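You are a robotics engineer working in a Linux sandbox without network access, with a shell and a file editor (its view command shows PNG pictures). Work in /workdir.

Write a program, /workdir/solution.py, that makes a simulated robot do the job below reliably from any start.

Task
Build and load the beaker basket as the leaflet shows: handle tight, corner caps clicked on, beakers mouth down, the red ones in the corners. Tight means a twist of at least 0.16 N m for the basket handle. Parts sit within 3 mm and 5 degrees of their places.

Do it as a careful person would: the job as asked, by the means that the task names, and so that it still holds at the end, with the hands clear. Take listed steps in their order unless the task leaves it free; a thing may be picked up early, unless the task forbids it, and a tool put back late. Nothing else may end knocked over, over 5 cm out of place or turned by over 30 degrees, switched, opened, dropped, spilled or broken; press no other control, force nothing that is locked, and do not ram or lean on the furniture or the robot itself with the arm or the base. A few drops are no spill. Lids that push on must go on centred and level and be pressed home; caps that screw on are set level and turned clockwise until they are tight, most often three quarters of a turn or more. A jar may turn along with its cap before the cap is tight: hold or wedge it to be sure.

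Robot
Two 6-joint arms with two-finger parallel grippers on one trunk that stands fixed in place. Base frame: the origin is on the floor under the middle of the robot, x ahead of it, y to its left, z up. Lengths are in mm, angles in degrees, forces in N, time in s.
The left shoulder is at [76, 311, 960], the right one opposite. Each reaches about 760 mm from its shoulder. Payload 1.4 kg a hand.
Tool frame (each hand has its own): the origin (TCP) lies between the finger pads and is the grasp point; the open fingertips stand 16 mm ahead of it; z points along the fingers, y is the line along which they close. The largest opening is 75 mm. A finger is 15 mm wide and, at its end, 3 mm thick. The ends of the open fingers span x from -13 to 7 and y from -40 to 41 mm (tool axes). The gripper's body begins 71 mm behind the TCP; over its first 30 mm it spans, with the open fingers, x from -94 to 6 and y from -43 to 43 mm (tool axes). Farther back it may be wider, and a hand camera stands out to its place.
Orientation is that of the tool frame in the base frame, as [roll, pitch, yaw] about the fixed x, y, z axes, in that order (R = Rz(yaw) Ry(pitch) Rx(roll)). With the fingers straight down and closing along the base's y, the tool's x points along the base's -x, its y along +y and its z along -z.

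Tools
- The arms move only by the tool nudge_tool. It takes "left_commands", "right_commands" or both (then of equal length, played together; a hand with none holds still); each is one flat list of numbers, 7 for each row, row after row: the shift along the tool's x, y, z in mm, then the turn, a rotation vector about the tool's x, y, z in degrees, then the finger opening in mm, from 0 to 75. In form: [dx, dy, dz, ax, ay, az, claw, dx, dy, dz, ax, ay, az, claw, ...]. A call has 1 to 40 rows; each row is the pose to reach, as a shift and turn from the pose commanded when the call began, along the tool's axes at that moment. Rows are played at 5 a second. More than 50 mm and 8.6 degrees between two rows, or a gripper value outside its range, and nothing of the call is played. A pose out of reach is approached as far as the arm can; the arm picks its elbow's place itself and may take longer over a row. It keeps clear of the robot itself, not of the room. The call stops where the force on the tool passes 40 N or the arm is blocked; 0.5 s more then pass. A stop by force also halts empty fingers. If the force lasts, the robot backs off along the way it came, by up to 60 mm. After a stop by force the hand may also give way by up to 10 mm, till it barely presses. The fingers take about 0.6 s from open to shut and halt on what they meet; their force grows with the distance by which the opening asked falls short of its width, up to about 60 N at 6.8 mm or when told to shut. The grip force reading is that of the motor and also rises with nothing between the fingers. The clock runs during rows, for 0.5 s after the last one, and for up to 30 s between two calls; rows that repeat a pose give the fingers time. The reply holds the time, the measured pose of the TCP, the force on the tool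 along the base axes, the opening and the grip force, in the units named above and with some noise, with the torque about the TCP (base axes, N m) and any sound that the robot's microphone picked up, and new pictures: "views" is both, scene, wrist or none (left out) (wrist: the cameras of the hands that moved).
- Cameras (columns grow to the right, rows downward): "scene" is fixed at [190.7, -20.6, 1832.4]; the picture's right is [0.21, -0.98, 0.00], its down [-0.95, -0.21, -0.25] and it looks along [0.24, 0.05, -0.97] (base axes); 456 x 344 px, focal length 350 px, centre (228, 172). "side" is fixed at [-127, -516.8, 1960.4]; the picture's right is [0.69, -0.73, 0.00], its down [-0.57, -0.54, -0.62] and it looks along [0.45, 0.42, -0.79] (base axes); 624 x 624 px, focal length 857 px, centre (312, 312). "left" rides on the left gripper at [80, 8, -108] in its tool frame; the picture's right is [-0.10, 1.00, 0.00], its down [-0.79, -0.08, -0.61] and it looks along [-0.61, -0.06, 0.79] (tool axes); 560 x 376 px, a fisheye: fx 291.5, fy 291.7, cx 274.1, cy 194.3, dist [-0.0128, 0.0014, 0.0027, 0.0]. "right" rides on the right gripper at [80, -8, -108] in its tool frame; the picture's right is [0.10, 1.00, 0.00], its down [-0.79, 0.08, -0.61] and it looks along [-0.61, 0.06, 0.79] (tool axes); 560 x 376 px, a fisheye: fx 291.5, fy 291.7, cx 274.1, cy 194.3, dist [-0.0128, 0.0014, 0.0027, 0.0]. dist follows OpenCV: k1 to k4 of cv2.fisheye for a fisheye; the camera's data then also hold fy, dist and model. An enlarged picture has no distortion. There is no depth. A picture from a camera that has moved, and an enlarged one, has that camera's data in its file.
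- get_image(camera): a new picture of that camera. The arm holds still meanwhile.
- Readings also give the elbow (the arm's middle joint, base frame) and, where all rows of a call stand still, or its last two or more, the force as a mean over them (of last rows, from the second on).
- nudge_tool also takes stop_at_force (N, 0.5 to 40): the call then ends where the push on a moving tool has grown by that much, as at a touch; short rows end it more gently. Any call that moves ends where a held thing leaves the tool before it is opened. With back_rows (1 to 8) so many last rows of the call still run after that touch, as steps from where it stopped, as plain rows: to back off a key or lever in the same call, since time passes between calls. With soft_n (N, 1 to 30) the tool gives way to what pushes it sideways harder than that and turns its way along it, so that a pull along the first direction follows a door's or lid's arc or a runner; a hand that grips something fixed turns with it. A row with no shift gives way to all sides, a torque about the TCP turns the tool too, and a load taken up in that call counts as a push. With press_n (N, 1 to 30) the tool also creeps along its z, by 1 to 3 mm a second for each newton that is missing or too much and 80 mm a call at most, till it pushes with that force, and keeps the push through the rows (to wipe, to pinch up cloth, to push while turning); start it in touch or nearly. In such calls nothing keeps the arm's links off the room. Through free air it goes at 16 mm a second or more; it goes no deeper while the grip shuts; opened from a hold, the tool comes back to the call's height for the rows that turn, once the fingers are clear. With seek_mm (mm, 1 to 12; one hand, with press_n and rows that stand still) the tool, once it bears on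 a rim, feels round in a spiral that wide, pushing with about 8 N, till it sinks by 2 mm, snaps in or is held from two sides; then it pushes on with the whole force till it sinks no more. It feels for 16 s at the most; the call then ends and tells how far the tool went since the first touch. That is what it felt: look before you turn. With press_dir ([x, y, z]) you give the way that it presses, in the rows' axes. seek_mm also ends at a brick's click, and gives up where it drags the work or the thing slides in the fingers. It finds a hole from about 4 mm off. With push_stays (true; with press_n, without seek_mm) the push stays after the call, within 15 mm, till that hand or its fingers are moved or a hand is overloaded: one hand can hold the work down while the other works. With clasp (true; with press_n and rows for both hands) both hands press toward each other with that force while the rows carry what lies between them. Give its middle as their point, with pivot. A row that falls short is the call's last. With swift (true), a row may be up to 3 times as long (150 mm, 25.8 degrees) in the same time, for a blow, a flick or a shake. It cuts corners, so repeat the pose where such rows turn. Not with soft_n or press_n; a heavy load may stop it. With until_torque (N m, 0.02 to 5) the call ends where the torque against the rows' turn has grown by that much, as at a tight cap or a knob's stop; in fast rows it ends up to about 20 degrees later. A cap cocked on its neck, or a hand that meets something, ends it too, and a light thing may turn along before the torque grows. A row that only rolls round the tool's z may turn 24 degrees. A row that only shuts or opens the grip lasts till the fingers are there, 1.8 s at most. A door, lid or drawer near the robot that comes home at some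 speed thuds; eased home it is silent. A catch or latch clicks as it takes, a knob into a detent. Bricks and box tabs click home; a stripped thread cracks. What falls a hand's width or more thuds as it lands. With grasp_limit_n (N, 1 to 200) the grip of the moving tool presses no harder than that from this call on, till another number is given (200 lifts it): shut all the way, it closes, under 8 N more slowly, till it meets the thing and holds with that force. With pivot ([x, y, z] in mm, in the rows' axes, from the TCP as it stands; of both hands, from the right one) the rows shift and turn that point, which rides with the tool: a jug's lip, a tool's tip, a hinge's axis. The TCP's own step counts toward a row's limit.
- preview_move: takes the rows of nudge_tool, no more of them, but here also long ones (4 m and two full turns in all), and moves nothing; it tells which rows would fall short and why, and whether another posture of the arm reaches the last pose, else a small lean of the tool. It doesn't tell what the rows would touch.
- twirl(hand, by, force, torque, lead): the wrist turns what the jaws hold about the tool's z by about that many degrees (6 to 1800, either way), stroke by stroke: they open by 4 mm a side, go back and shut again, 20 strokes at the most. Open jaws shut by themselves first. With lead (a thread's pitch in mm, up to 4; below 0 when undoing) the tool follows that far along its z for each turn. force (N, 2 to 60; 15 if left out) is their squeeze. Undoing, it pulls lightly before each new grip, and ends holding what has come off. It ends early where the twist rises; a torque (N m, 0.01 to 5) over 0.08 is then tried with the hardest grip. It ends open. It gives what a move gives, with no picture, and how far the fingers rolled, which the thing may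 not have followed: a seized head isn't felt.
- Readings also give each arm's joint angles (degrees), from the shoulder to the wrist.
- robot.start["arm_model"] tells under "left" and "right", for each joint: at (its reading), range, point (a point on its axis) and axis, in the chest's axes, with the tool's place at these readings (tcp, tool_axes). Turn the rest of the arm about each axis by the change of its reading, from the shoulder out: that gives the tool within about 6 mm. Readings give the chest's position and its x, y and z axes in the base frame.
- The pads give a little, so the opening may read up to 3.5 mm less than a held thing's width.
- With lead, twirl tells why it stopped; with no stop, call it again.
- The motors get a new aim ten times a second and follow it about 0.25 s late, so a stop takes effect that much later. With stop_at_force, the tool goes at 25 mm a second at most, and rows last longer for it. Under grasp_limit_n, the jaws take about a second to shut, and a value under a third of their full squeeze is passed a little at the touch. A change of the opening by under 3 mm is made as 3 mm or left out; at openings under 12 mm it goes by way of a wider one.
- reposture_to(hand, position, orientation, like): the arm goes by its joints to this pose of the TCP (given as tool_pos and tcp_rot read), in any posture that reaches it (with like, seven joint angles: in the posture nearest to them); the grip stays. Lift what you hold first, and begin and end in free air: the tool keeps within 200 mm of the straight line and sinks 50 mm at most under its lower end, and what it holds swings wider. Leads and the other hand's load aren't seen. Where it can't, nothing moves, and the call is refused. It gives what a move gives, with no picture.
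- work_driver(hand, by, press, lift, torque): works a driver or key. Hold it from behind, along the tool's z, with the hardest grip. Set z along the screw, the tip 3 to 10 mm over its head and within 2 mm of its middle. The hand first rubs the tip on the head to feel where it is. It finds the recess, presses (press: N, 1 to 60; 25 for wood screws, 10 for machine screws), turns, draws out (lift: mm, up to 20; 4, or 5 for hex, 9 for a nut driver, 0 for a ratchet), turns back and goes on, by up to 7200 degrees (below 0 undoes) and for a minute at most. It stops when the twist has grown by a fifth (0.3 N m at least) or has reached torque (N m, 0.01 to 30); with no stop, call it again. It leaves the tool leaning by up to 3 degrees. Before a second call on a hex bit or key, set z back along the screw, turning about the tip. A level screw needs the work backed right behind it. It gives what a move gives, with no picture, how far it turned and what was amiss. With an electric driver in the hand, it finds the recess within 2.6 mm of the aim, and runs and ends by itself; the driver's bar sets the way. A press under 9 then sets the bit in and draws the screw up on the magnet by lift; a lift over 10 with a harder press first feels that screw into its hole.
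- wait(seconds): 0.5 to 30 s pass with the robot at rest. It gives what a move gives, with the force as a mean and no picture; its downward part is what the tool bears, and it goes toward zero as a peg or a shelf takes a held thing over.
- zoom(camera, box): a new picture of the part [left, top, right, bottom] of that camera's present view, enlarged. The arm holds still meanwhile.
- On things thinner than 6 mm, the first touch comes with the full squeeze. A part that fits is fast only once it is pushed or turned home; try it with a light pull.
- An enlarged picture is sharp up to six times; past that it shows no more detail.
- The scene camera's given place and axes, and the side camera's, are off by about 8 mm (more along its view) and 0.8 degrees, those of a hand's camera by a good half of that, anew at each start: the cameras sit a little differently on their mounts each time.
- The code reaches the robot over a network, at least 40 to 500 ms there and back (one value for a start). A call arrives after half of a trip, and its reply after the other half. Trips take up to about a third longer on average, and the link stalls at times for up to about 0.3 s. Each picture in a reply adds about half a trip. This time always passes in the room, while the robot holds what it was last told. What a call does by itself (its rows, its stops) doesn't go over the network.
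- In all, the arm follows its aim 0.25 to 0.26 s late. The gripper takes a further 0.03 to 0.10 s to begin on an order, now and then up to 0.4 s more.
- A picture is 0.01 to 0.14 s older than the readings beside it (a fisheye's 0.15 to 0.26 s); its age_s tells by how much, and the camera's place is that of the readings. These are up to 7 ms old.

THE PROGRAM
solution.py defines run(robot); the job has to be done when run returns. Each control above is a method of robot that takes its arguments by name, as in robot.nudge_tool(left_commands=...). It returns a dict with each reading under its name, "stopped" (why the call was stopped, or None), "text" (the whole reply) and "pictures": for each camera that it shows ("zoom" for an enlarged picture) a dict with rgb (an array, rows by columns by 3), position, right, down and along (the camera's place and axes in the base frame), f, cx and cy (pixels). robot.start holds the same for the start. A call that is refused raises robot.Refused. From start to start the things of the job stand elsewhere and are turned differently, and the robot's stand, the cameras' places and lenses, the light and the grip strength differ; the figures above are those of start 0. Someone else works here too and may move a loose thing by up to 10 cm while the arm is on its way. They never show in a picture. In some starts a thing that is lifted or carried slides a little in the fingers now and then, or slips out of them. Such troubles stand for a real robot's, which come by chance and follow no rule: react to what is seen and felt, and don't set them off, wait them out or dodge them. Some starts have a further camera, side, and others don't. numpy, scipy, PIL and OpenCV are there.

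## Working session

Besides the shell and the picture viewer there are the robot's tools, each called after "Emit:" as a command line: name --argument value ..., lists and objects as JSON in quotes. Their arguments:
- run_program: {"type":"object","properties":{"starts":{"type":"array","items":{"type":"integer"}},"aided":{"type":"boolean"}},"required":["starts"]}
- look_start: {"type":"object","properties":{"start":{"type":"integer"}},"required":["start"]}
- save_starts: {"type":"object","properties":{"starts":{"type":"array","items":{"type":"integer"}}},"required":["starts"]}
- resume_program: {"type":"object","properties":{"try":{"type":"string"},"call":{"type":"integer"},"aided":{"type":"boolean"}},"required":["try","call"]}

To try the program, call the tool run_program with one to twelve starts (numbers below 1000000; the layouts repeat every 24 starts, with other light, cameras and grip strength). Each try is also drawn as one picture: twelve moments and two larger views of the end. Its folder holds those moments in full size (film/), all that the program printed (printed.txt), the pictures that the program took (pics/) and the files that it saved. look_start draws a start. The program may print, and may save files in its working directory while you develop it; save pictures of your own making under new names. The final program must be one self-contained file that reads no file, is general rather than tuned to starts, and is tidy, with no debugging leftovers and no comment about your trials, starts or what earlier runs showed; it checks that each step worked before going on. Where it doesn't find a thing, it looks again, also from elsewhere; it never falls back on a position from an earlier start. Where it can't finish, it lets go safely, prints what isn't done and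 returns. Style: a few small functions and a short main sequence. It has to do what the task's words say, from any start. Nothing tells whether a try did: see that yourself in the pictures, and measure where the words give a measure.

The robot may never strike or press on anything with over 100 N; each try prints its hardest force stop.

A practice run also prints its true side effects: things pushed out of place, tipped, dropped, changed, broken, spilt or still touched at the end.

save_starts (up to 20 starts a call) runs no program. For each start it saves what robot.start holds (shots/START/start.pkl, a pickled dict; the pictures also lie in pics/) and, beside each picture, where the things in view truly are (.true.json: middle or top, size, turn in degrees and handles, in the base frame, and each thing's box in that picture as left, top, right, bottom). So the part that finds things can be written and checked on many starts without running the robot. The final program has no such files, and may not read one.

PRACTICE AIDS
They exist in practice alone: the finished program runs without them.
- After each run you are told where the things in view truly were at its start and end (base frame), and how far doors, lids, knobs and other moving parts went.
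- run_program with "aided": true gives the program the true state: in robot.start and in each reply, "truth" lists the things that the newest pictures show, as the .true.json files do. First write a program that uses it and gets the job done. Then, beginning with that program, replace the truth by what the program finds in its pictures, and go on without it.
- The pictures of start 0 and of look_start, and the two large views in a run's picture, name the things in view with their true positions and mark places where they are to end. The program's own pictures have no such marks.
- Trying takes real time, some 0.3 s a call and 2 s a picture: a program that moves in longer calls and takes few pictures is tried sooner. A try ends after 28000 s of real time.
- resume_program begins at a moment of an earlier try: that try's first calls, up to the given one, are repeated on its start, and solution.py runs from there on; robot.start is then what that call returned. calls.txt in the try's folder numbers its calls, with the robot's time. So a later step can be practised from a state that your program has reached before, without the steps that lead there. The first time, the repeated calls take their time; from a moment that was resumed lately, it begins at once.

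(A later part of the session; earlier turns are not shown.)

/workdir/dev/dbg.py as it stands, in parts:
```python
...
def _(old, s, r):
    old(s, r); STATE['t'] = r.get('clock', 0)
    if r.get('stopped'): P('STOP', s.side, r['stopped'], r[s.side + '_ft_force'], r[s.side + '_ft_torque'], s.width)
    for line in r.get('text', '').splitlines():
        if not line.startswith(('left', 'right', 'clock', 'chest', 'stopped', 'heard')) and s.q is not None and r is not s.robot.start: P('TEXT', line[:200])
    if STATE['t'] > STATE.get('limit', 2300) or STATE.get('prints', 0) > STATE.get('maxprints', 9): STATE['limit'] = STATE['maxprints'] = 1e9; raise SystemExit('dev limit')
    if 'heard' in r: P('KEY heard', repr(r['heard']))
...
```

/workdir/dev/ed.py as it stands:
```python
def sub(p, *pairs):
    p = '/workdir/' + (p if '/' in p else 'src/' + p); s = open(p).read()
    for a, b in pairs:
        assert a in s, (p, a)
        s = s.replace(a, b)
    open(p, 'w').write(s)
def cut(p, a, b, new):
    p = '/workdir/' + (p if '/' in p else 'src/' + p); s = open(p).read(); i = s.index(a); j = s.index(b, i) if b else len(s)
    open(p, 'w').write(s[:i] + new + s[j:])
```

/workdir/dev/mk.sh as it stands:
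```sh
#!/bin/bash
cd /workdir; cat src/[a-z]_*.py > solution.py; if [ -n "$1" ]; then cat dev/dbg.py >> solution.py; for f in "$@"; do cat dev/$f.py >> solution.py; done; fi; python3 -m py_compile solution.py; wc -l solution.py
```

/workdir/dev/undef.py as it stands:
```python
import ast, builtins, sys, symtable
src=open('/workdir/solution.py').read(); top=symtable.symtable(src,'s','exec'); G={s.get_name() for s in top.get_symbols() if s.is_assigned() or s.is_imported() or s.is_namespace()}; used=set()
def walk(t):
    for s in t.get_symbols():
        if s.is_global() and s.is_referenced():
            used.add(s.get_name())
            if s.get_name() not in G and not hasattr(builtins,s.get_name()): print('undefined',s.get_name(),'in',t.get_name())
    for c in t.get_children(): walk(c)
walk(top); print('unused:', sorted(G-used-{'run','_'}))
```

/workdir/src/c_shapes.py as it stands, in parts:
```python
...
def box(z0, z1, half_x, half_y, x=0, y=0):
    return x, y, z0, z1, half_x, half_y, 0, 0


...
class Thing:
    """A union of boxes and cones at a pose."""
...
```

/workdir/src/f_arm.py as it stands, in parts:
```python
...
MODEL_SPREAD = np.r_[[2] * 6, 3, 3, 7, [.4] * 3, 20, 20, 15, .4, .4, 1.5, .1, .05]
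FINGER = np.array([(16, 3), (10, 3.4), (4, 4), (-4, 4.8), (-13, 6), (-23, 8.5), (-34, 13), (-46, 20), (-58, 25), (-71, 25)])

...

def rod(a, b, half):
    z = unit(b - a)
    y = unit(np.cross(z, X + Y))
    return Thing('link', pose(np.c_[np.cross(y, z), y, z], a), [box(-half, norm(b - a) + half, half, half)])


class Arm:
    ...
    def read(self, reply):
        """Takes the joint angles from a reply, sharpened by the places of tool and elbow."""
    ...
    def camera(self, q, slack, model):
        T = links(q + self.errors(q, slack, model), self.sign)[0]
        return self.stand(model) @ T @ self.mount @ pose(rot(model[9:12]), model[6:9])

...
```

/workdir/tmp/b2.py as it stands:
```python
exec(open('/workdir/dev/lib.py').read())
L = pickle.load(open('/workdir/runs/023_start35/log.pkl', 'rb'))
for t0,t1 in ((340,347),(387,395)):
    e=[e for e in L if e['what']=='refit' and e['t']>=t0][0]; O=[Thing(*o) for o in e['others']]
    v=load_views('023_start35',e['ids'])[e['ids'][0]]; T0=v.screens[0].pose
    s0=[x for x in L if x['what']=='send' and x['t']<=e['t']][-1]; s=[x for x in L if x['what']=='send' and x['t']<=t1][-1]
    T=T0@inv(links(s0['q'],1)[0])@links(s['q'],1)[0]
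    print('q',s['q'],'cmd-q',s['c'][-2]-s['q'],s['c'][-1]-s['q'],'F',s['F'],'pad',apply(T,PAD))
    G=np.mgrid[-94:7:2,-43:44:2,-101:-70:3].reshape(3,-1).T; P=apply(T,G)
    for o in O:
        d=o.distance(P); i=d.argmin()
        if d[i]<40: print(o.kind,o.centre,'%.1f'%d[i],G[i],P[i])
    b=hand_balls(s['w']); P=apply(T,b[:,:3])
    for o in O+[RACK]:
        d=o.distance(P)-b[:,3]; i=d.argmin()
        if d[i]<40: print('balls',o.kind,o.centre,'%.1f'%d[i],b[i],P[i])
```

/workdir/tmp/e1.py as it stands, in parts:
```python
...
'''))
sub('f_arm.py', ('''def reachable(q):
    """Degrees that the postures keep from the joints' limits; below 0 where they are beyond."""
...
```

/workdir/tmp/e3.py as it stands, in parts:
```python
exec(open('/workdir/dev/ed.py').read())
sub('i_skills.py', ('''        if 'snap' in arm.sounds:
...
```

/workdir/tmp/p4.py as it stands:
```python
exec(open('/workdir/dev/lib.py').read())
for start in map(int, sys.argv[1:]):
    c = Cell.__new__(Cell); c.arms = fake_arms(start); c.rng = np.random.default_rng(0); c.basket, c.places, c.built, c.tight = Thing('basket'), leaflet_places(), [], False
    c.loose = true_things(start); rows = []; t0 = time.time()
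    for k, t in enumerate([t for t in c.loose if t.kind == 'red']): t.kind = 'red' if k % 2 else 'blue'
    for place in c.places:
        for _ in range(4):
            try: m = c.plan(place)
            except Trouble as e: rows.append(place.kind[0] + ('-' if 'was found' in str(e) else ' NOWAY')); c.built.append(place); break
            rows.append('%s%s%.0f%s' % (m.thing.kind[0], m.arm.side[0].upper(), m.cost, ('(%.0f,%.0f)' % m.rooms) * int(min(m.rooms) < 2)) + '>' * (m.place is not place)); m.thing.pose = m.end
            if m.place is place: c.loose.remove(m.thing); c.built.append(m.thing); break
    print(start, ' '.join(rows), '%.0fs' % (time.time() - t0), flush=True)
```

View /workdir/tmp/a.png

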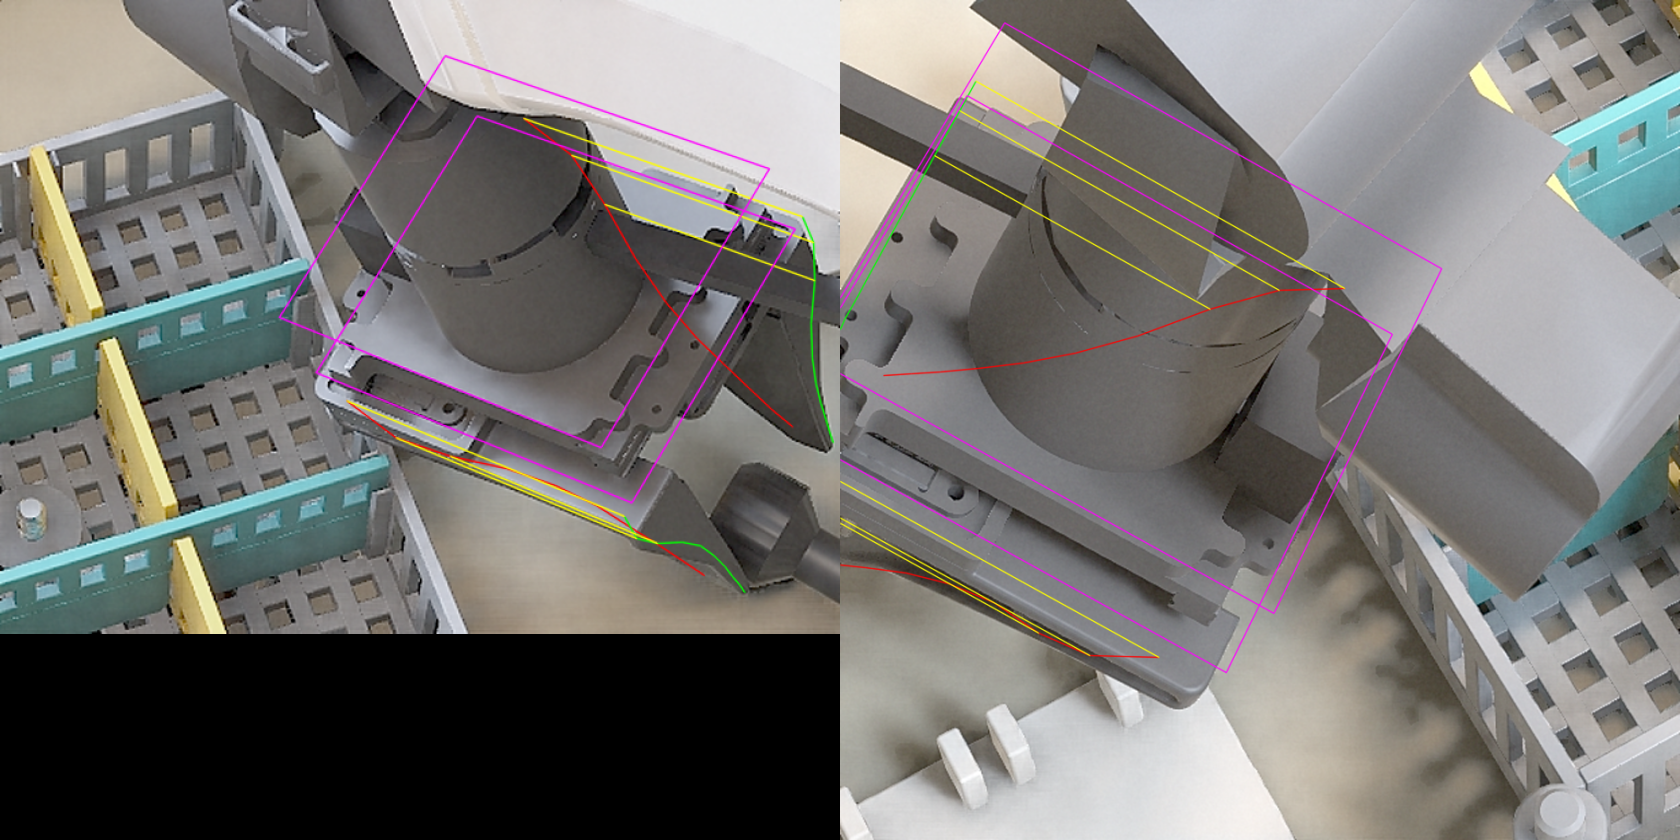

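```bash
cd /workdir && cat > tmp/e4.py <<'EOF'
exec(open('/workdir/dev/ed.py').read())
cut('f_arm.py', 'FINGER = np.array', 'def rod(', '''FINGER = np.array([(16, 3, -7), (10, 3.4, -12), (4, 4, -17), (-4, 4.8, -24), (-13, 6, -32), (-23, 8.5, -40), (-34, 13, -50),
                   (-46, 20, -60), (-55, 25, -68), (-71, 26, -94)])  # sections: z, thickness, x of the back edge


def hand_shape(opening, T):
    slices = [box(z0, z1, (6 - back) / 2, thick / 2, (6 + back) / 2, side * (opening + thick) / 2)
              for (z1, _, _), (z0, thick, back) in zip(FINGER, FINGER[1:]) for side in (-1, 1)]
    return Thing('hand', T, slices + [box(-101, -71, 50, 47, -44), box(-190, -101, 32, 32, -44)])


def hand_balls(opening):
    """Balls (x, y, z, radius) that fill the fingers, their slides, the gripper and its camera."""
    balls = [(x, side * (opening + thick) / 2, z - 1.5, thick / 2) for z, thick, back in FINGER[:-1] for side in (-1, 1)
             for x in np.linspace(6 - thick / 2, back + thick / 2, 5)]
    balls += [(x, side * (opening / 2 + y), -61, 9) for x in (-87, -74) for y in (7, 19) for side in (-1, 1)]
    balls += [(x, y, -86, 17) for x in (-79, -56, -32, -9) for y in (-33, -11, 11, 33)]
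    balls += [(-44, 0, z, 34) for z in (-115, -145, -175)] + [(x, 0, -122, 9) for x in (5, 25, 45, 65)]
    return np.array(balls + [(86, y, -118, 19) for y in (-7, 7)], float)


''')
EOF
python3 tmp/e4.py; python3 tmp/b2.py | grep balls; (python3 tmp/p4.py 0 1 2 3 4 5 6 7 8 9 10 11 > tmp/p4a.txt 2>&1 &  python3 tmp/p4.py 12 13 14 15 16 17 18 19 20 21 22 23 > tmp/p4b.txt 2>&1; wait); cat tmp/p4a.txt tmp/p4b.txt
```

```text
balls basket [ 0.  0. 30.] 1.5 [-87.    41.05 -61.     9.  ] [ -9.99 -87.79  59.97]
balls teal [31.19 -1.14 32.7 ] 23.1 [-87.    29.05 -61.     9.  ] [ -2.43 -96.98  61.55]
balls teal [-31.51  -1.18  33.09] 2.6 [-74.    41.05 -61.     9.  ] [-19.79 -95.09  64.4 ]
balls rack [  65. -206.   12.] 23.4 [-29.   -25.05 -14.5    3.  ] [ -20.86 -185.55   45.13]
balls basket [ 0.  0. 30.] 1.5 [-87.    41.05 -61.     9.  ] [-12.99 -87.48  59.93]
balls teal [31.19 -1.14 32.7 ] 26.1 [-87.    29.05 -61.     9.  ] [ -5.52 -96.73  61.54]
balls teal [-31.51  -1.18  33.09] -0.2 [-74.    41.05 -61.     9.  ] [-22.94 -94.81  63.96]
balls rack [  65. -206.   12.] 23.8 [-29.   -25.05 -14.5    3.  ] [ -23.79 -184.92   43.06]
Still running in the background as job /tmp/bash_jobs.1000/08e88a0beddb (pid 9830).
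```

```bash
cd /workdir; cat /tmp/bash_jobs.1000/08e88a0beddb/rc 2>/dev/null; cat tmp/p4a.txt tmp/p4b.txt; pgrep -fa p4.py; grep -n "finger_back" src/*.py
```

```text
0
0 yR4 yR3 tR7 tR3 bL10 gR5 gL4 gR3 gL3 rL5 bL5 rL4 bR5 bL4 rL4 bL5 rL4 39s
1 yR4 yR3 tR7 tR3 bR5 gR5 gL4 gR3 gR4 rL5 bL5 rL4 bR5 bL4 rL5 bL4 rL5 33s
2 yR3 yR2 tR5 tR3 bR5 gR5 gL5 gR3 gL3 rR5 bL7(13,2) rL4 bL6 bL5 rL4 bL5 rL4 35s
3 yR2 yR4 tR3 tR2 bL7 gR4 gL4 gR3 gL4 rR5 bR4 rL4 bR4 bL4 rL4 bL4 rL5 50s
4 yR4 yR3 tR7 tR3 bL11(2,6) gR5 gL4 gR4 gR9 rR5 bL5 rL4 bL5 bL4 rL4 bL4 rL5 56s
5 yR2 yR2 tR4 tR3 bR10> bR5 gR4 gL6 gR3 gR8(1,5) rR5 bR5 rL5 bR4 bL4 rL5 bL4 rL5 48s
6 gL12> yR5 yR3 tR7 tR3 bR6 gR5 gL4 gR3 gL3 rR5 bL5 rL4 bL5 bL4 rL4 bL4 rL7 52s
7 yR4 yR6 tR7 tR3 bR25(2,25)> bR5 gR5 gL4 gR3 gL3 rL5 bL5 rL4 bR5 bL4 rL4 bL5 rL5 47s
8 yR3 yR2 tR4 tR3 bR10> bR5 gR4 gL4 gR3 gR4 rL4 bL4 rL4 bL4 bL4 rL4 bL4 rL4 60s
9 yR4 yR3 tR7 tR3 bR4 gR5 gL4 gR3 gR5 rR5 bL5 rL4 bL5 bL4 rL4 bL5 rL4 41s
10 gR13> yR4 yR3 tR7 tR3 bL10 gR5 gL4 gR3 gL3 rR5 bL5 rL4 bL5 bL4 rL4 bL4 rL5 49s
11 yR3 yR2 tR5 tR3 bR9> bR5 gR5 gL5 gR3 gR4 rR4 bL7(13,2) rL5 bR5 bL4 rL4 bL4 rL5 50s
12 yR2 yR2 tR4 tR3 bR10> bR4 gR4 gL5 gR3 gL3 rR4 bR5 rL5 bL9 bL4 rL4 bL5 rL4 55s
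13 gR11> gR12(2,24)> yR3 yR5 tR4 tR3 bL12> bL5 gR4 gL6 gR3 gR5 rR4 bR6 rL5 bR5 bL5 rL4 bL6 rL4 84s
14 yR3 yR6(2,24) tR5 tR3 bR5 gR5 gL5 gR3 gR4 rR4 bL7(13,2) rL4 bL6 bL4 rL4 bL5 rL5 39s
15 yR2 yR2 tR3 tR2 bR6 gR4 gL4 gR3 gR6 rR5 bR4 rL4 bR4 bL4 rL4 bL4 rL4 61s
16 yR4 yR5 tR7 tR3 bR10> bR5 gR5 gL4 gR3 gL7 rL5 bL5 rL4 bR5 bL4 rL4 bL5 rL8 67s
17 gL12> yR4 yR6 tR7 tR3 bR5 gR5 gL4 gR3 gL3 rR5 bL5 rL4 bL5 bL4 rL4 bL5 rL5 50s
18 yR2 yR2 tR3 tR3 bR10> bR5 gR4 gL5 gR3 gR4 rR4 bR4 rR4 bR4 bL4 rL5 bL4 rL6 57s
19 yR2 yR5 tR4 tR3 bR4 gR4 gL5 gR3 gR6 rR4 bR5 rL5 bR5 bL5 rL4 bL5 rL4 50s
20 yR3 yR2 tR5 tR3 bR5 gR5 gL5 gR3 gR4 rR4 bL7(13,2) rL4 bR6 bL5 rL4 bL5 rL4 41s
21 yR3 yR3 tR4 tR3 bR4 gR4 gL4 gR3 gR4 rR4 bL4 rL4 bL4 bL4 rL4 bL4 rL4 45s
22 yR3 yR2 tR5 tR3 bR10> bR5 gR5 gL5 gR3 gL7 rL6 bR6 rL4 bR5 bL4 rL5 bL4 rL5 61s
23 yR2 yR2 tR3 tR3 bL10 gR3 gR5 gR3 gR6 rR4 bR4 rR4 bR5 bL4 rL5 bL4 rL5 65s
```

```bash
cd /workdir && sed -i "s/STATE.get('limit', 2300)/STATE.get('limit', 2700)/; s/STATE.get('maxprints', 9)/STATE.get('maxprints', 11)/" dev/dbg.py && dev/mk.sh x1 && python3 dev/undef.py; df -h /workdir | tail -1
```

```text
1789 solution.py
unused: ['VIEWS', 'restore']
/dev/vda        252G   14G   68G  17% /
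```

Emit:
run_program --starts '[27,40,42,33,47,45,28,29,30,31,37,35]' --aided true

```text
start 27: the program ran to its end; ended at 1491 s after 888 calls; force stops 0; side effects: none; picture: runs/027_start27/film.png
truly, at the start (base frame, mm): divider middle [509.0, -183.0, 765.0], turned -2.0 degrees; divider middle [510.0, -248.0, 772.0], turned 0.0 degrees; divider middle [510.0, -284.0, 772.0], turned 0.0 degrees; divider middle [509.0, -330.0, 772.0], turned 0.0 degrees; juice beaker middle [334.0, 120.0, 778.0], turned 81.0 degrees; juice beaker middle [321.0, 227.0, 778.0], turned 70.0 degrees; juice beaker middle [422.0, 102.0, 778.0], turned 92.0 degrees; juice beaker middle [426.0, 214.0, 778.0], turned 96.0 degrees; juice beaker middle [498.0, 113.0, 778.0], turned 90.0 degrees; juice beaker middle [504.0, 184.0, 778.0], turned 98.0 degrees; juice beaker middle [570.0, 91.0, 778.0], turned 90.0 degrees; juice beaker middle [578.0, 200.0, 778.0], turned 93.0 degrees; basket handle middle [272.0, -164.0, 756.0], turned 171.0 degrees; corner cap middle [289.0, -71.0, 751.0], turned -40.0 degrees; corner cap middle [357.0, -325.0, 751.0], turned -26.0 degrees; corner cap middle [298.0, 29.0, 751.0], turned 8.0 degrees
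truly, at the end (base frame, mm): divider middle [441.0, -90.0, 774.0], turned 0.0 degrees; divider middle [441.0, -28.0, 774.0], turned 0.0 degrees; divider middle [410.0, -59.0, 774.0], turned 90.0 degrees; divider middle [472.0, -59.0, 774.0], turned 90.0 degrees; juice beaker middle [502.0, -120.0, 784.0], turned 71.0 degrees; juice beaker middle [441.0, -122.0, 784.0], turned 40.0 degrees; juice beaker middle [378.0, 4.0, 784.0], turned 81.0 degrees; juice beaker middle [442.0, 2.0, 784.0], turned 60.0 degrees; juice beaker middle [502.0, -60.0, 784.0], turned 81.0 degrees; juice beaker middle [502.0, 2.0, 784.0], turned 58.0 degrees; juice beaker middle [378.0, -59.0, 784.0], turned 70.0 degrees; juice beaker middle [379.0, -121.0, 784.0], turned 64.0 degrees; basket handle middle [441.0, -59.0, 805.0], turned 53.0 degrees; corner cap middle [541.0, 41.0, 802.0], turned 13.0 degrees; corner cap middle [541.0, -159.0, 802.0], turned 4.0 degrees; corner cap middle [341.0, 41.0, 802.0], turned 68.0 degrees
360 Setback: stopped in row 7 (left hand): the held thing left the tool; the comman
416 Setback: stopped in row 7 (right hand): the held thing left the tool; the comma
1491 The basket is built and loaded.

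start 40: the program ran to its end; ended at 1577 s after 1034 calls; force stops 0; side effects: none; picture: runs/027_start40/film.png
truly, at the start (base frame, mm): divider middle [557.0, -83.0, 765.0], turned -1.0 degrees; divider middle [561.0, -130.0, 772.0], turned -2.0 degrees; divider middle [556.0, -165.0, 772.0], turned 5.0 degrees; divider middle [560.0, -220.0, 772.0], turned 0.0 degrees; juice beaker middle [351.0, 203.0, 778.0], turned 71.0 degrees; juice beaker middle [362.0, 321.0, 778.0], turned 64.0 degrees; juice beaker middle [450.0, 193.0, 778.0], turned 85.0 degrees; juice beaker middle [472.0, 328.0, 778.0], turned 67.0 degrees; juice beaker middle [541.0, 218.0, 778.0], turned 71.0 degrees; juice beaker middle [558.0, 320.0, 778.0], turned 95.0 degrees; juice beaker middle [614.0, 226.0, 778.0], turned 94.0 degrees; juice beaker middle [732.0, 274.0, 778.0], turned 107.0 degrees; basket handle middle [318.0, -75.0, 755.0], turned -114.0 degrees; corner cap middle [432.0, -161.0, 751.0], turned 76.0 degrees; corner cap middle [323.0, 11.0, 751.0], turned 114.0 degrees; corner cap middle [640.0, 139.0, 751.0], turned 8.0 degrees
truly, at the end (base frame, mm): 
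1577 The basket is built and loaded.

start 42: the program ran to its end; ended at 1104 s after 832 calls; force stops 0; side effects: none; picture: runs/027_start42/film.png
truly, at the start (base frame, mm): divider middle [493.0, -241.0, 768.0], turned 0.0 degrees; divider middle [510.0, -298.0, 772.0], turned 0.0 degrees; divider middle [510.0, -334.0, 772.0], turned 0.0 degrees; divider middle [510.0, -370.0, 772.0], turned 0.0 degrees; juice beaker middle [304.0, 51.0, 778.0], turned 92.0 degrees; juice beaker middle [320.0, 139.0, 778.0], turned 78.0 degrees; juice beaker middle [376.0, 46.0, 778.0], turned 87.0 degrees; juice beaker middle [409.0, 122.0, 778.0], turned 99.0 degrees; juice beaker middle [486.0, 72.0, 778.0], turned 106.0 degrees; juice beaker middle [495.0, 145.0, 778.0], turned 90.0 degrees; juice beaker middle [561.0, 67.0, 778.0], turned 98.0 degrees; juice beaker middle [666.0, 122.0, 778.0], turned 79.0 degrees; basket handle middle [351.0, -317.0, 757.0], turned 0.0 degrees; corner cap middle [305.0, -134.0, 751.0], turned -93.0 degrees; corner cap middle [424.0, -401.0, 751.0], turned 13.0 degrees; corner cap middle [343.0, -395.0, 751.0], turned 134.0 degrees
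truly, at the end (base frame, mm): divider middle [443.0, -80.0, 774.0], turned 0.0 degrees; divider middle [443.0, -142.0, 774.0], turned 0.0 degrees; divider middle [473.0, -111.0, 774.0], turned 90.0 degrees; divider middle [411.0, -111.0, 774.0], turned 90.0 degrees; juice beaker middle [505.0, -48.0, 784.0], turned 61.0 degrees; juice beaker middle [505.0, -109.0, 784.0], turned 69.0 degrees; juice beaker middle [506.0, -172.0, 784.0], turned 86.0 degrees; juice beaker middle [443.0, -171.0, 784.0], turned 89.0 degrees; juice beaker middle [442.0, -47.0, 784.0], turned 96.0 degrees; juice beaker middle [380.0, -171.0, 784.0], turned 70.0 degrees; juice beaker middle [380.0, -110.0, 784.0], turned 67.0 degrees; juice beaker middle [380.0, -48.0, 784.0], turned 59.0 degrees; basket handle middle [443.0, -110.0, 805.0], turned -167.0 degrees; corner cap middle [543.0, -10.0, 802.0], turned -134.0 degrees; corner cap middle [343.0, -10.0, 802.0], turned 23.0 degrees; corner cap middle [543.0, -210.0, 802.0], turned -176.0 degrees
306 Setback: the handle is not where it was let go
1104 The basket is built and loaded.

start 33: the program ran to its end; ended at 1453 s after 1058 calls; force stops 0; side effects: none; picture: runs/027_start33/film.png
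truly, at the start (base frame, mm): divider middle [560.0, -112.0, 772.0], turned 1.0 degrees; divider middle [560.0, -148.0, 772.0], turned 0.0 degrees; divider middle [557.0, -190.0, 772.0], turned 6.0 degrees; divider middle [560.0, -220.0, 772.0], turned 0.0 degrees; juice beaker middle [343.0, 167.0, 778.0], turned 88.0 degrees; juice beaker middle [364.0, 331.0, 778.0], turned 106.0 degrees; juice beaker middle [468.0, 198.0, 778.0], turned 84.0 degrees; juice beaker middle [449.0, 337.0, 778.0], turned 113.0 degrees; juice beaker middle [552.0, 203.0, 778.0], turned 85.0 degrees; juice beaker middle [536.0, 290.0, 778.0], turned 99.0 degrees; juice beaker middle [625.0, 212.0, 778.0], turned 90.0 degrees; juice beaker middle [609.0, 348.0, 778.0], turned 81.0 degrees; basket handle middle [366.0, -208.0, 757.0], turned 106.0 degrees; corner cap middle [340.0, 52.0, 751.0], turned -132.0 degrees; corner cap middle [425.0, -199.0, 751.0], turned -30.0 degrees; corner cap middle [311.0, 98.0, 751.0], turned -164.0 degrees
truly, at the end (base frame, mm): divider middle [492.0, 8.0, 774.0], turned 0.0 degrees; divider middle [492.0, 69.0, 774.0], turned 0.0 degrees; divider middle [523.0, 39.0, 774.0], turned 90.0 degrees; divider middle [461.0, 39.0, 774.0], turned 90.0 degrees; juice beaker middle [432.0, 101.0, 784.0], turned 77.0 degrees; juice beaker middle [493.0, 101.0, 784.0], turned 136.0 degrees; juice beaker middle [431.0, -23.0, 784.0], turned 54.0 degrees; juice beaker middle [494.0, -25.0, 784.0], turned 53.0 degrees; juice beaker middle [555.0, 39.0, 784.0], turned 55.0 degrees; juice beaker middle [552.0, 102.0, 784.0], turned 50.0 degrees; juice beaker middle [430.0, 40.0, 784.0], turned 60.0 degrees; juice beaker middle [553.0, -24.0, 784.0], turned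 32.0 degrees; basket handle middle [492.0, 39.0, 805.0], turned -120.0 degrees; corner cap middle [592.0, 139.0, 802.0], turned -92.0 degrees; corner cap middle [593.0, -61.0, 802.0], turned -31.0 degrees; corner cap middle [393.0, -61.0, 802.0], turned 178.0 degrees
1453 The basket is built and loaded.

start 47: the program ran to its end; ended at 1136 s after 853 calls; force stops 0; side effects: none; picture: runs/027_start47/film.png
truly, at the start (base frame, mm): divider middle [518.0, -245.0, 768.0], turned 2.0 degrees; divider middle [527.0, -277.0, 772.0], turned 0.0 degrees; divider middle [510.0, -334.0, 772.0], turned 0.0 degrees; divider middle [510.0, -370.0, 772.0], turned 0.0 degrees; juice beaker middle [344.0, 56.0, 778.0], turned 98.0 degrees; juice beaker middle [302.0, 157.0, 778.0], turned 95.0 degrees; juice beaker middle [415.0, 67.0, 778.0], turned 98.0 degrees; juice beaker middle [403.0, 173.0, 778.0], turned 102.0 degrees; juice beaker middle [488.0, 76.0, 778.0], turned 96.0 degrees; juice beaker middle [486.0, 144.0, 778.0], turned 93.0 degrees; juice beaker middle [572.0, 48.0, 778.0], turned 78.0 degrees; juice beaker middle [592.0, 126.0, 778.0], turned 85.0 degrees; basket handle middle [268.0, -169.0, 756.0], turned -141.0 degrees; corner cap middle [284.0, 20.0, 751.0], turned -24.0 degrees; corner cap middle [335.0, -290.0, 751.0], turned 104.0 degrees; corner cap middle [582.0, -65.0, 751.0], turned -121.0 degrees
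truly, at the end (base frame, mm): divider middle [442.0, -81.0, 774.0], turned 0.0 degrees; divider middle [442.0, -143.0, 774.0], turned 0.0 degrees; divider middle [411.0, -113.0, 774.0], turned 89.0 degrees; divider middle [474.0, -113.0, 774.0], turned 90.0 degrees; juice beaker middle [505.0, -173.0, 784.0], turned 87.0 degrees; juice beaker middle [505.0, -112.0, 784.0], turned 64.0 degrees; juice beaker middle [506.0, -49.0, 784.0], turned 87.0 degrees; juice beaker middle [442.0, -50.0, 784.0], turned 72.0 degrees; juice beaker middle [442.0, -173.0, 784.0], turned 97.0 degrees; juice beaker middle [380.0, -174.0, 784.0], turned 72.0 degrees; juice beaker middle [380.0, -111.0, 784.0], turned 59.0 degrees; juice beaker middle [380.0, -50.0, 784.0], turned 57.0 degrees; basket handle middle [442.0, -112.0, 805.0], turned 60.0 degrees; corner cap middle [543.0, -12.0, 802.0], turned -85.0 degrees; corner cap middle [342.0, -211.0, 802.0], turned 114.0 degrees; corner cap middle [343.0, -11.0, 802.0], turned -112.0 degrees
1136 The basket is built and loaded.

start 45: the program ran to its end; ended at 1297 s after 852 calls; force stops 0; side effects: none; picture: runs/027_start45/film.png
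truly, at the start (base frame, mm): divider middle [506.0, -95.0, 768.0], turned -2.0 degrees; divider middle [535.0, -159.0, 772.0], turned 2.0 degrees; divider middle [510.0, -184.0, 772.0], turned 0.0 degrees; divider middle [510.0, -220.0, 772.0], turned 0.0 degrees; juice beaker middle [283.0, 85.0, 778.0], turned 95.0 degrees; juice beaker middle [329.0, 290.0, 778.0], turned 67.0 degrees; juice beaker middle [409.0, 197.0, 778.0], turned 106.0 degrees; juice beaker middle [419.0, 317.0, 778.0], turned 89.0 degrees; juice beaker middle [490.0, 210.0, 778.0], turned 95.0 degrees; juice beaker middle [504.0, 284.0, 778.0], turned 80.0 degrees; juice beaker middle [588.0, 209.0, 778.0], turned 89.0 degrees; juice beaker middle [574.0, 289.0, 778.0], turned 89.0 degrees; basket handle middle [279.0, -234.0, 755.0], turned -171.0 degrees; corner cap middle [359.0, -174.0, 751.0], turned 53.0 degrees; corner cap middle [375.0, -249.0, 751.0], turned -77.0 degrees; corner cap middle [303.0, -68.0, 751.0], turned -94.0 degrees
truly, at the end (base frame, mm): 
1297 The basket is built and loaded.

start 28: the program ran to its end; ended at 2203 s after 1086 calls; force stops 0; side effects: none; picture: runs/027_start28/film.png
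truly, at the start (base frame, mm): divider middle [553.0, -97.0, 768.0], turned 0.0 degrees; divider middle [546.0, -133.0, 772.0], turned 3.0 degrees; divider middle [560.0, -184.0, 772.0], turned 0.0 degrees; divider middle [560.0, -220.0, 772.0], turned 0.0 degrees; juice beaker middle [328.0, 136.0, 778.0], turned 86.0 degrees; juice beaker middle [375.0, 310.0, 778.0], turned 69.0 degrees; juice beaker middle [390.0, 218.0, 778.0], turned 62.0 degrees; juice beaker middle [459.0, 333.0, 778.0], turned 99.0 degrees; juice beaker middle [491.0, 219.0, 778.0], turned 119.0 degrees; juice beaker middle [558.0, 311.0, 778.0], turned 95.0 degrees; juice beaker middle [595.0, 223.0, 778.0], turned 88.0 degrees; juice beaker middle [634.0, 298.0, 778.0], turned 74.0 degrees; basket handle middle [411.0, -143.0, 757.0], turned -100.0 degrees; corner cap middle [357.0, -9.0, 751.0], turned -57.0 degrees; corner cap middle [358.0, -79.0, 751.0], turned 109.0 degrees; corner cap middle [411.0, -247.0, 751.0], turned 33.0 degrees
truly, at the end (base frame, mm): divider middle [488.0, 8.0, 774.0], turned -1.0 degrees; divider middle [489.0, 70.0, 774.0], turned -1.0 degrees; divider middle [458.0, 40.0, 774.0], turned 89.0 degrees; divider middle [519.0, 38.0, 774.0], turned 89.0 degrees; juice beaker middle [383.0, 527.0, 21.0], turned 116.0 degrees; juice beaker middle [490.0, 101.0, 784.0], turned 19.0 degrees; juice beaker middle [552.0, 99.0, 784.0], turned 21.0 degrees; juice beaker middle [551.0, 38.0, 784.0], turned 59.0 degrees; juice beaker middle [489.0, -24.0, 784.0], turned 69.0 degrees; juice beaker middle [549.0, -25.0, 784.0], turned 60.0 degrees; juice beaker middle [426.0, 40.0, 784.0], turned 39.0 degrees; juice beaker middle [425.0, -23.0, 784.0], turned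 32.0 degrees; basket handle middle [489.0, 39.0, 805.0], turned -159.0 degrees; corner cap middle [590.0, 138.0, 802.0], turned -45.0 degrees; corner cap middle [387.0, -59.0, 802.0], turned 110.0 degrees; corner cap middle [587.0, -62.0, 802.0], turned 42.0 degrees
346 Setback: stopped in row 6 (left hand): the held thing left the tool; the comman
969 Setback: stopped in row 6 (right hand): the held thing left the tool; the comma
1414 Setback: no red beaker was found
1510 Setback: no red beaker was found
1594 Setback: no red beaker was found
1678 Setback: no red beaker was found
1768 Setback: no red beaker was found
1851 Setback: no red beaker was found
1938 Setback: no red beaker was found
2024 Setback: no red beaker was found
2111 Setback: no red beaker was found
2201 Setback: no red beaker was found
2201 Giving up: a red beaker could not be put in place
2201 Not done: red beaker

start 29: the program ran to its end; ended at 1390 s after 872 calls; force stops 0; side effects: none; picture: runs/027_start29/film.png
truly, at the start (base frame, mm): divider middle [533.0, -188.0, 768.0], turned -1.0 degrees; divider middle [560.0, -248.0, 772.0], turned 1.0 degrees; divider middle [560.0, -284.0, 772.0], turned 0.0 degrees; divider middle [560.0, -320.0, 772.0], turned 0.0 degrees; juice beaker middle [349.0, 121.0, 778.0], turned 106.0 degrees; juice beaker middle [347.0, 203.0, 778.0], turned 111.0 degrees; juice beaker middle [435.0, 100.0, 778.0], turned 64.0 degrees; juice beaker middle [454.0, 207.0, 778.0], turned 84.0 degrees; juice beaker middle [540.0, 103.0, 778.0], turned 76.0 degrees; juice beaker middle [546.0, 202.0, 778.0], turned 91.0 degrees; juice beaker middle [623.0, 97.0, 778.0], turned 92.0 degrees; juice beaker middle [617.0, 180.0, 778.0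], turned 100.0 degrees; basket handle middle [299.0, -134.0, 751.0], turned 120.0 degrees; corner cap middle [371.0, -320.0, 751.0], turned -37.0 degrees; corner cap middle [328.0, -280.0, 751.0], turned -158.0 degrees; corner cap middle [398.0, -267.0, 751.0], turned -106.0 degrees
truly, at the end (base frame, mm): divider middle [494.0, -92.0, 774.0], turned 0.0 degrees; divider middle [493.0, -31.0, 774.0], turned 0.0 degrees; divider middle [462.0, -62.0, 774.0], turned 90.0 degrees; divider middle [524.0, -62.0, 774.0], turned 90.0 degrees; juice beaker middle [554.0, -123.0, 784.0], turned 95.0 degrees; juice beaker middle [555.0, -60.0, 784.0], turned 91.0 degrees; juice beaker middle [554.0, 3.0, 784.0], turned 57.0 degrees; juice beaker middle [493.0, 1.0, 784.0], turned 54.0 degrees; juice beaker middle [492.0, -123.0, 784.0], turned 72.0 degrees; juice beaker middle [432.0, -124.0, 784.0], turned 63.0 degrees; juice beaker middle [430.0, -61.0, 784.0], turned 72.0 degrees; juice beaker middle [430.0, 1.0, 784.0], turned 70.0 degrees; basket handle middle [494.0, -61.0, 805.0], turned -158.0 degrees; corner cap middle [394.0, -161.0, 802.0], turned -16.0 degrees; corner cap middle [593.0, 40.0, 802.0], turned -127.0 degrees; corner cap middle [594.0, -160.0, 802.0], turned -94.0 degrees
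1390 The basket is built and loaded.

start 30: the program ran to its end; ended at 1314 s after 884 calls; force stops 0; side effects: none; picture: runs/027_start30/film.png
truly, at the start (base frame, mm): divider middle [579.0, -90.0, 768.0], turned 1.0 degrees; divider middle [536.0, -133.0, 772.0], turned -2.0 degrees; divider middle [556.0, -166.0, 772.0], turned 0.0 degrees; divider middle [560.0, -220.0, 772.0], turned 0.0 degrees; juice beaker middle [382.0, 214.0, 778.0], turned 73.0 degrees; juice beaker middle [350.0, 328.0, 778.0], turned 100.0 degrees; juice beaker middle [336.0, 102.0, 778.0], turned 93.0 degrees; juice beaker middle [466.0, 322.0, 778.0], turned 105.0 degrees; juice beaker middle [466.0, 244.0, 778.0], turned 84.0 degrees; juice beaker middle [551.0, 291.0, 778.0], turned 100.0 degrees; juice beaker middle [555.0, 201.0, 778.0], turned 65.0 degrees; juice beaker middle [716.0, 288.0, 778.0], turned 106.0 degrees; basket handle middle [366.0, -165.0, 757.0], turned 180.0 degrees; corner cap middle [301.0, 164.0, 749.0], turned 179.0 degrees; corner cap middle [311.0, 14.0, 751.0], turned 98.0 degrees; corner cap middle [659.0, 15.0, 751.0], turned -166.0 degrees
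truly, at the end (base frame, mm): divider middle [494.0, 7.0, 774.0], turned 0.0 degrees; divider middle [494.0, 69.0, 774.0], turned 0.0 degrees; divider middle [463.0, 38.0, 774.0], turned 90.0 degrees; divider middle [525.0, 37.0, 774.0], turned 89.0 degrees; juice beaker middle [556.0, 99.0, 784.0], turned 43.0 degrees; juice beaker middle [494.0, 101.0, 784.0], turned 130.0 degrees; juice beaker middle [432.0, -25.0, 784.0], turned 93.0 degrees; juice beaker middle [556.0, 36.0, 784.0], turned 78.0 degrees; juice beaker middle [494.0, -23.0, 784.0], turned 44.0 degrees; juice beaker middle [556.0, -26.0, 784.0], turned 60.0 degrees; juice beaker middle [432.0, 38.0, 784.0], turned 41.0 degrees; juice beaker middle [432.0, 102.0, 784.0], turned 57.0 degrees; basket handle middle [494.0, 38.0, 805.0], turned -156.0 degrees; corner cap middle [395.0, 139.0, 802.0], turned -151.0 degrees; corner cap middle [394.0, -61.0, 802.0], turned 67.0 degrees; corner cap middle [594.0, -63.0, 802.0], turned 125.0 degrees
1086 Setback: the blue beaker is not where it was
1314 The basket is built and loaded.

start 31: the program ran to its end; ended at 662 s after 317 calls; force stops 0; side effects: none; picture: runs/027_start31/film.png
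truly, at the start (base frame, mm): divider middle [544.0, -82.0, 766.0], turned -3.0 degrees; divider middle [560.0, -148.0, 772.0], turned 0.0 degrees; divider middle [560.0, -172.0, 772.0], turned 2.0 degrees; divider middle [560.0, -220.0, 772.0], turned 0.0 degrees; juice beaker middle [386.0, 215.0, 778.0], turned 69.0 degrees; juice beaker middle [360.0, 313.0, 778.0], turned 113.0 degrees; juice beaker middle [472.0, 216.0, 778.0], turned 81.0 degrees; juice beaker middle [439.0, 321.0, 778.0], turned 87.0 degrees; juice beaker middle [550.0, 197.0, 778.0], turned 66.0 degrees; juice beaker middle [525.0, 297.0, 778.0], turned 65.0 degrees; juice beaker middle [643.0, 216.0, 778.0], turned 94.0 degrees; juice beaker middle [645.0, 306.0, 778.0], turned 73.0 degrees; basket handle middle [636.0, -27.0, 757.0], turned -90.0 degrees; corner cap middle [423.0, -211.0, 751.0], turned -63.0 degrees; corner cap middle [437.0, -167.0, 751.0], turned 168.0 degrees; corner cap middle [319.0, 191.0, 751.0], turned -69.0 degrees
truly, at the end (base frame, mm): divider middle [494.0, 7.0, 774.0], turned 0.0 degrees; divider middle [494.0, 69.0, 774.0], turned 0.0 degrees; divider middle [525.0, 38.0, 774.0], turned 90.0 degrees; divider middle [463.0, 38.0, 774.0], turned 90.0 degrees; juice beaker middle [386.0, 215.0, 778.0], turned 69.0 degrees; juice beaker middle [360.0, 313.0, 778.0], turned 113.0 degrees; juice beaker middle [472.0, 216.0, 778.0], turned 81.0 degrees; juice beaker middle [439.0, 321.0, 778.0], turned 87.0 degrees; juice beaker middle [550.0, 197.0, 778.0], turned 66.0 degrees; juice beaker middle [525.0, 297.0, 778.0], turned 65.0 degrees; juice beaker middle [643.0, 216.0, 778.0], turned 94.0 degrees; juice beaker middle [645.0, 306.0, 778.0], turned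 73.0 degrees; basket handle middle [641.0, -22.0, 757.0], turned -7.0 degrees; corner cap middle [423.0, -211.0, 751.0], turned -63.0 degrees; corner cap middle [437.0, -167.0, 751.0], turned 168.0 degrees; corner cap middle [319.0, 191.0, 751.0], turned -69.0 degrees
358 Setback: no way to bring a handle to its place
395 Setback: no way to bring a handle to its place
425 Setback: no way to bring a handle to its place
459 Setback: no way to bring a handle to its place
493 Setback: no way to bring a handle to its place
527 Setback: no way to bring a handle to its place
562 Setback: no way to bring a handle to its place
593 Setback: no way to bring a handle to its place
626 Setback: no way to bring a handle to its place
660 Setback: no way to bring a handle to its place
660 Giving up: a handle could not be put in place
660 Not done: handle, corner cap, corner cap, corner cap, corner cap, red

start 37: the program ran to its end; ended at 1282 s after 955 calls; force stops 0; side effects: none; picture: runs/027_start37/film.png
truly, at the start (base frame, mm): divider middle [569.0, -184.0, 765.0], turned -1.0 degrees; divider middle [560.0, -248.0, 772.0], turned 0.0 degrees; divider middle [558.0, -271.0, 772.0], turned -2.0 degrees; divider middle [560.0, -320.0, 772.0], turned 0.0 degrees; juice beaker middle [339.0, 80.0, 778.0], turned 103.0 degrees; juice beaker middle [396.0, 212.0, 778.0], turned 85.0 degrees; juice beaker middle [462.0, 113.0, 778.0], turned 102.0 degrees; juice beaker middle [473.0, 194.0, 778.0], turned 88.0 degrees; juice beaker middle [552.0, 96.0, 778.0], turned 93.0 degrees; juice beaker middle [547.0, 224.0, 778.0], turned 91.0 degrees; juice beaker middle [648.0, 94.0, 778.0], turned 89.0 degrees; juice beaker middle [631.0, 235.0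, 778.0], turned 111.0 degrees; basket handle middle [338.0, -102.0, 756.0], turned -162.0 degrees; corner cap middle [662.0, -151.0, 751.0], turned -2.0 degrees; corner cap middle [439.0, -210.0, 751.0], turned 169.0 degrees; corner cap middle [659.0, -64.0, 751.0], turned -113.0 degrees
truly, at the end (base frame, mm): divider middle [493.0, -92.0, 774.0], turned 0.0 degrees; divider middle [492.0, -30.0, 774.0], turned 0.0 degrees; divider middle [461.0, -62.0, 774.0], turned 90.0 degrees; divider middle [523.0, -61.0, 774.0], turned 90.0 degrees; juice beaker middle [555.0, -123.0, 784.0], turned 93.0 degrees; juice beaker middle [556.0, -60.0, 784.0], turned 45.0 degrees; juice beaker middle [431.0, -123.0, 784.0], turned 91.0 degrees; juice beaker middle [492.0, 2.0, 784.0], turned 58.0 degrees; juice beaker middle [493.0, -123.0, 784.0], turned 95.0 degrees; juice beaker middle [554.0, 1.0, 784.0], turned 56.0 degrees; juice beaker middle [429.0, -62.0, 784.0], turned 43.0 degrees; juice beaker middle [430.0, 0.0, 784.0], turned 51.0 degrees; basket handle middle [492.0, -61.0, 805.0], turned -167.0 degrees; corner cap middle [393.0, -162.0, 802.0], turned 38.0 degrees; corner cap middle [593.0, -160.0, 802.0], turned 159.0 degrees; corner cap middle [592.0, 40.0, 802.0], turned -45.0 degrees
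1158 Setback: the blue beaker is not where it was
1282 The basket is built and loaded.

start 35: the program ran to its end; ended at 1507 s after 980 calls; force stops 0; side effects: none; picture: runs/027_start35/film.png
truly, at the start (base frame, mm): divider middle [560.0, -145.0, 768.0], turned 2.0 degrees; divider middle [578.0, -183.0, 772.0], turned 4.0 degrees; divider middle [560.0, -234.0, 772.0], turned 0.0 degrees; divider middle [560.0, -270.0, 772.0], turned 0.0 degrees; juice beaker middle [345.0, 128.0, 778.0], turned 88.0 degrees; juice beaker middle [375.0, 275.0, 778.0], turned 127.0 degrees; juice beaker middle [447.0, 159.0, 778.0], turned 84.0 degrees; juice beaker middle [471.0, 283.0, 778.0], turned 75.0 degrees; juice beaker middle [526.0, 157.0, 778.0], turned 92.0 degrees; juice beaker middle [548.0, 260.0, 778.0], turned 93.0 degrees; juice beaker middle [630.0, 159.0, 778.0], turned 108.0 degrees; juice beaker middle [624.0, 236.0, 778.0], turned 92.0 degrees; basket handle middle [397.0, -225.0, 757.0], turned -141.0 degrees; corner cap middle [316.0, -205.0, 751.0], turned -106.0 degrees; corner cap middle [334.0, 46.0, 751.0], turned -25.0 degrees; corner cap middle [309.0, -49.0, 751.0], turned 45.0 degrees
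truly, at the end (base frame, mm): divider middle [480.0, -38.0, 774.0], turned -2.0 degrees; divider middle [483.0, 24.0, 774.0], turned -2.0 degrees; divider middle [512.0, -8.0, 774.0], turned 88.0 degrees; divider middle [450.0, -6.0, 774.0], turned 88.0 degrees; juice beaker middle [541.0, -70.0, 784.0], turned 25.0 degrees; juice beaker middle [482.0, 56.0, 784.0], turned 86.0 degrees; juice beaker middle [419.0, -68.0, 784.0], turned 73.0 degrees; juice beaker middle [479.0, -68.0, 784.0], turned 13.0 degrees; juice beaker middle [543.0, -9.0, 784.0], turned 83.0 degrees; juice beaker middle [545.0, 54.0, 784.0], turned 55.0 degrees; juice beaker middle [419.0, -4.0, 784.0], turned 68.0 degrees; juice beaker middle [421.0, 57.0, 784.0], turned 55.0 degrees; basket handle middle [481.0, -7.0, 805.0], turned -163.0 degrees; corner cap middle [585.0, 90.0, 802.0], turned -45.0 degrees; corner cap middle [578.0, -110.0, 802.0], turned -65.0 degrees; corner cap middle [378.0, -104.0, 802.0], turned 15.0 degrees
308 Trying again: the divider does not go into its slots
1507 The basket is built and loaded.
```

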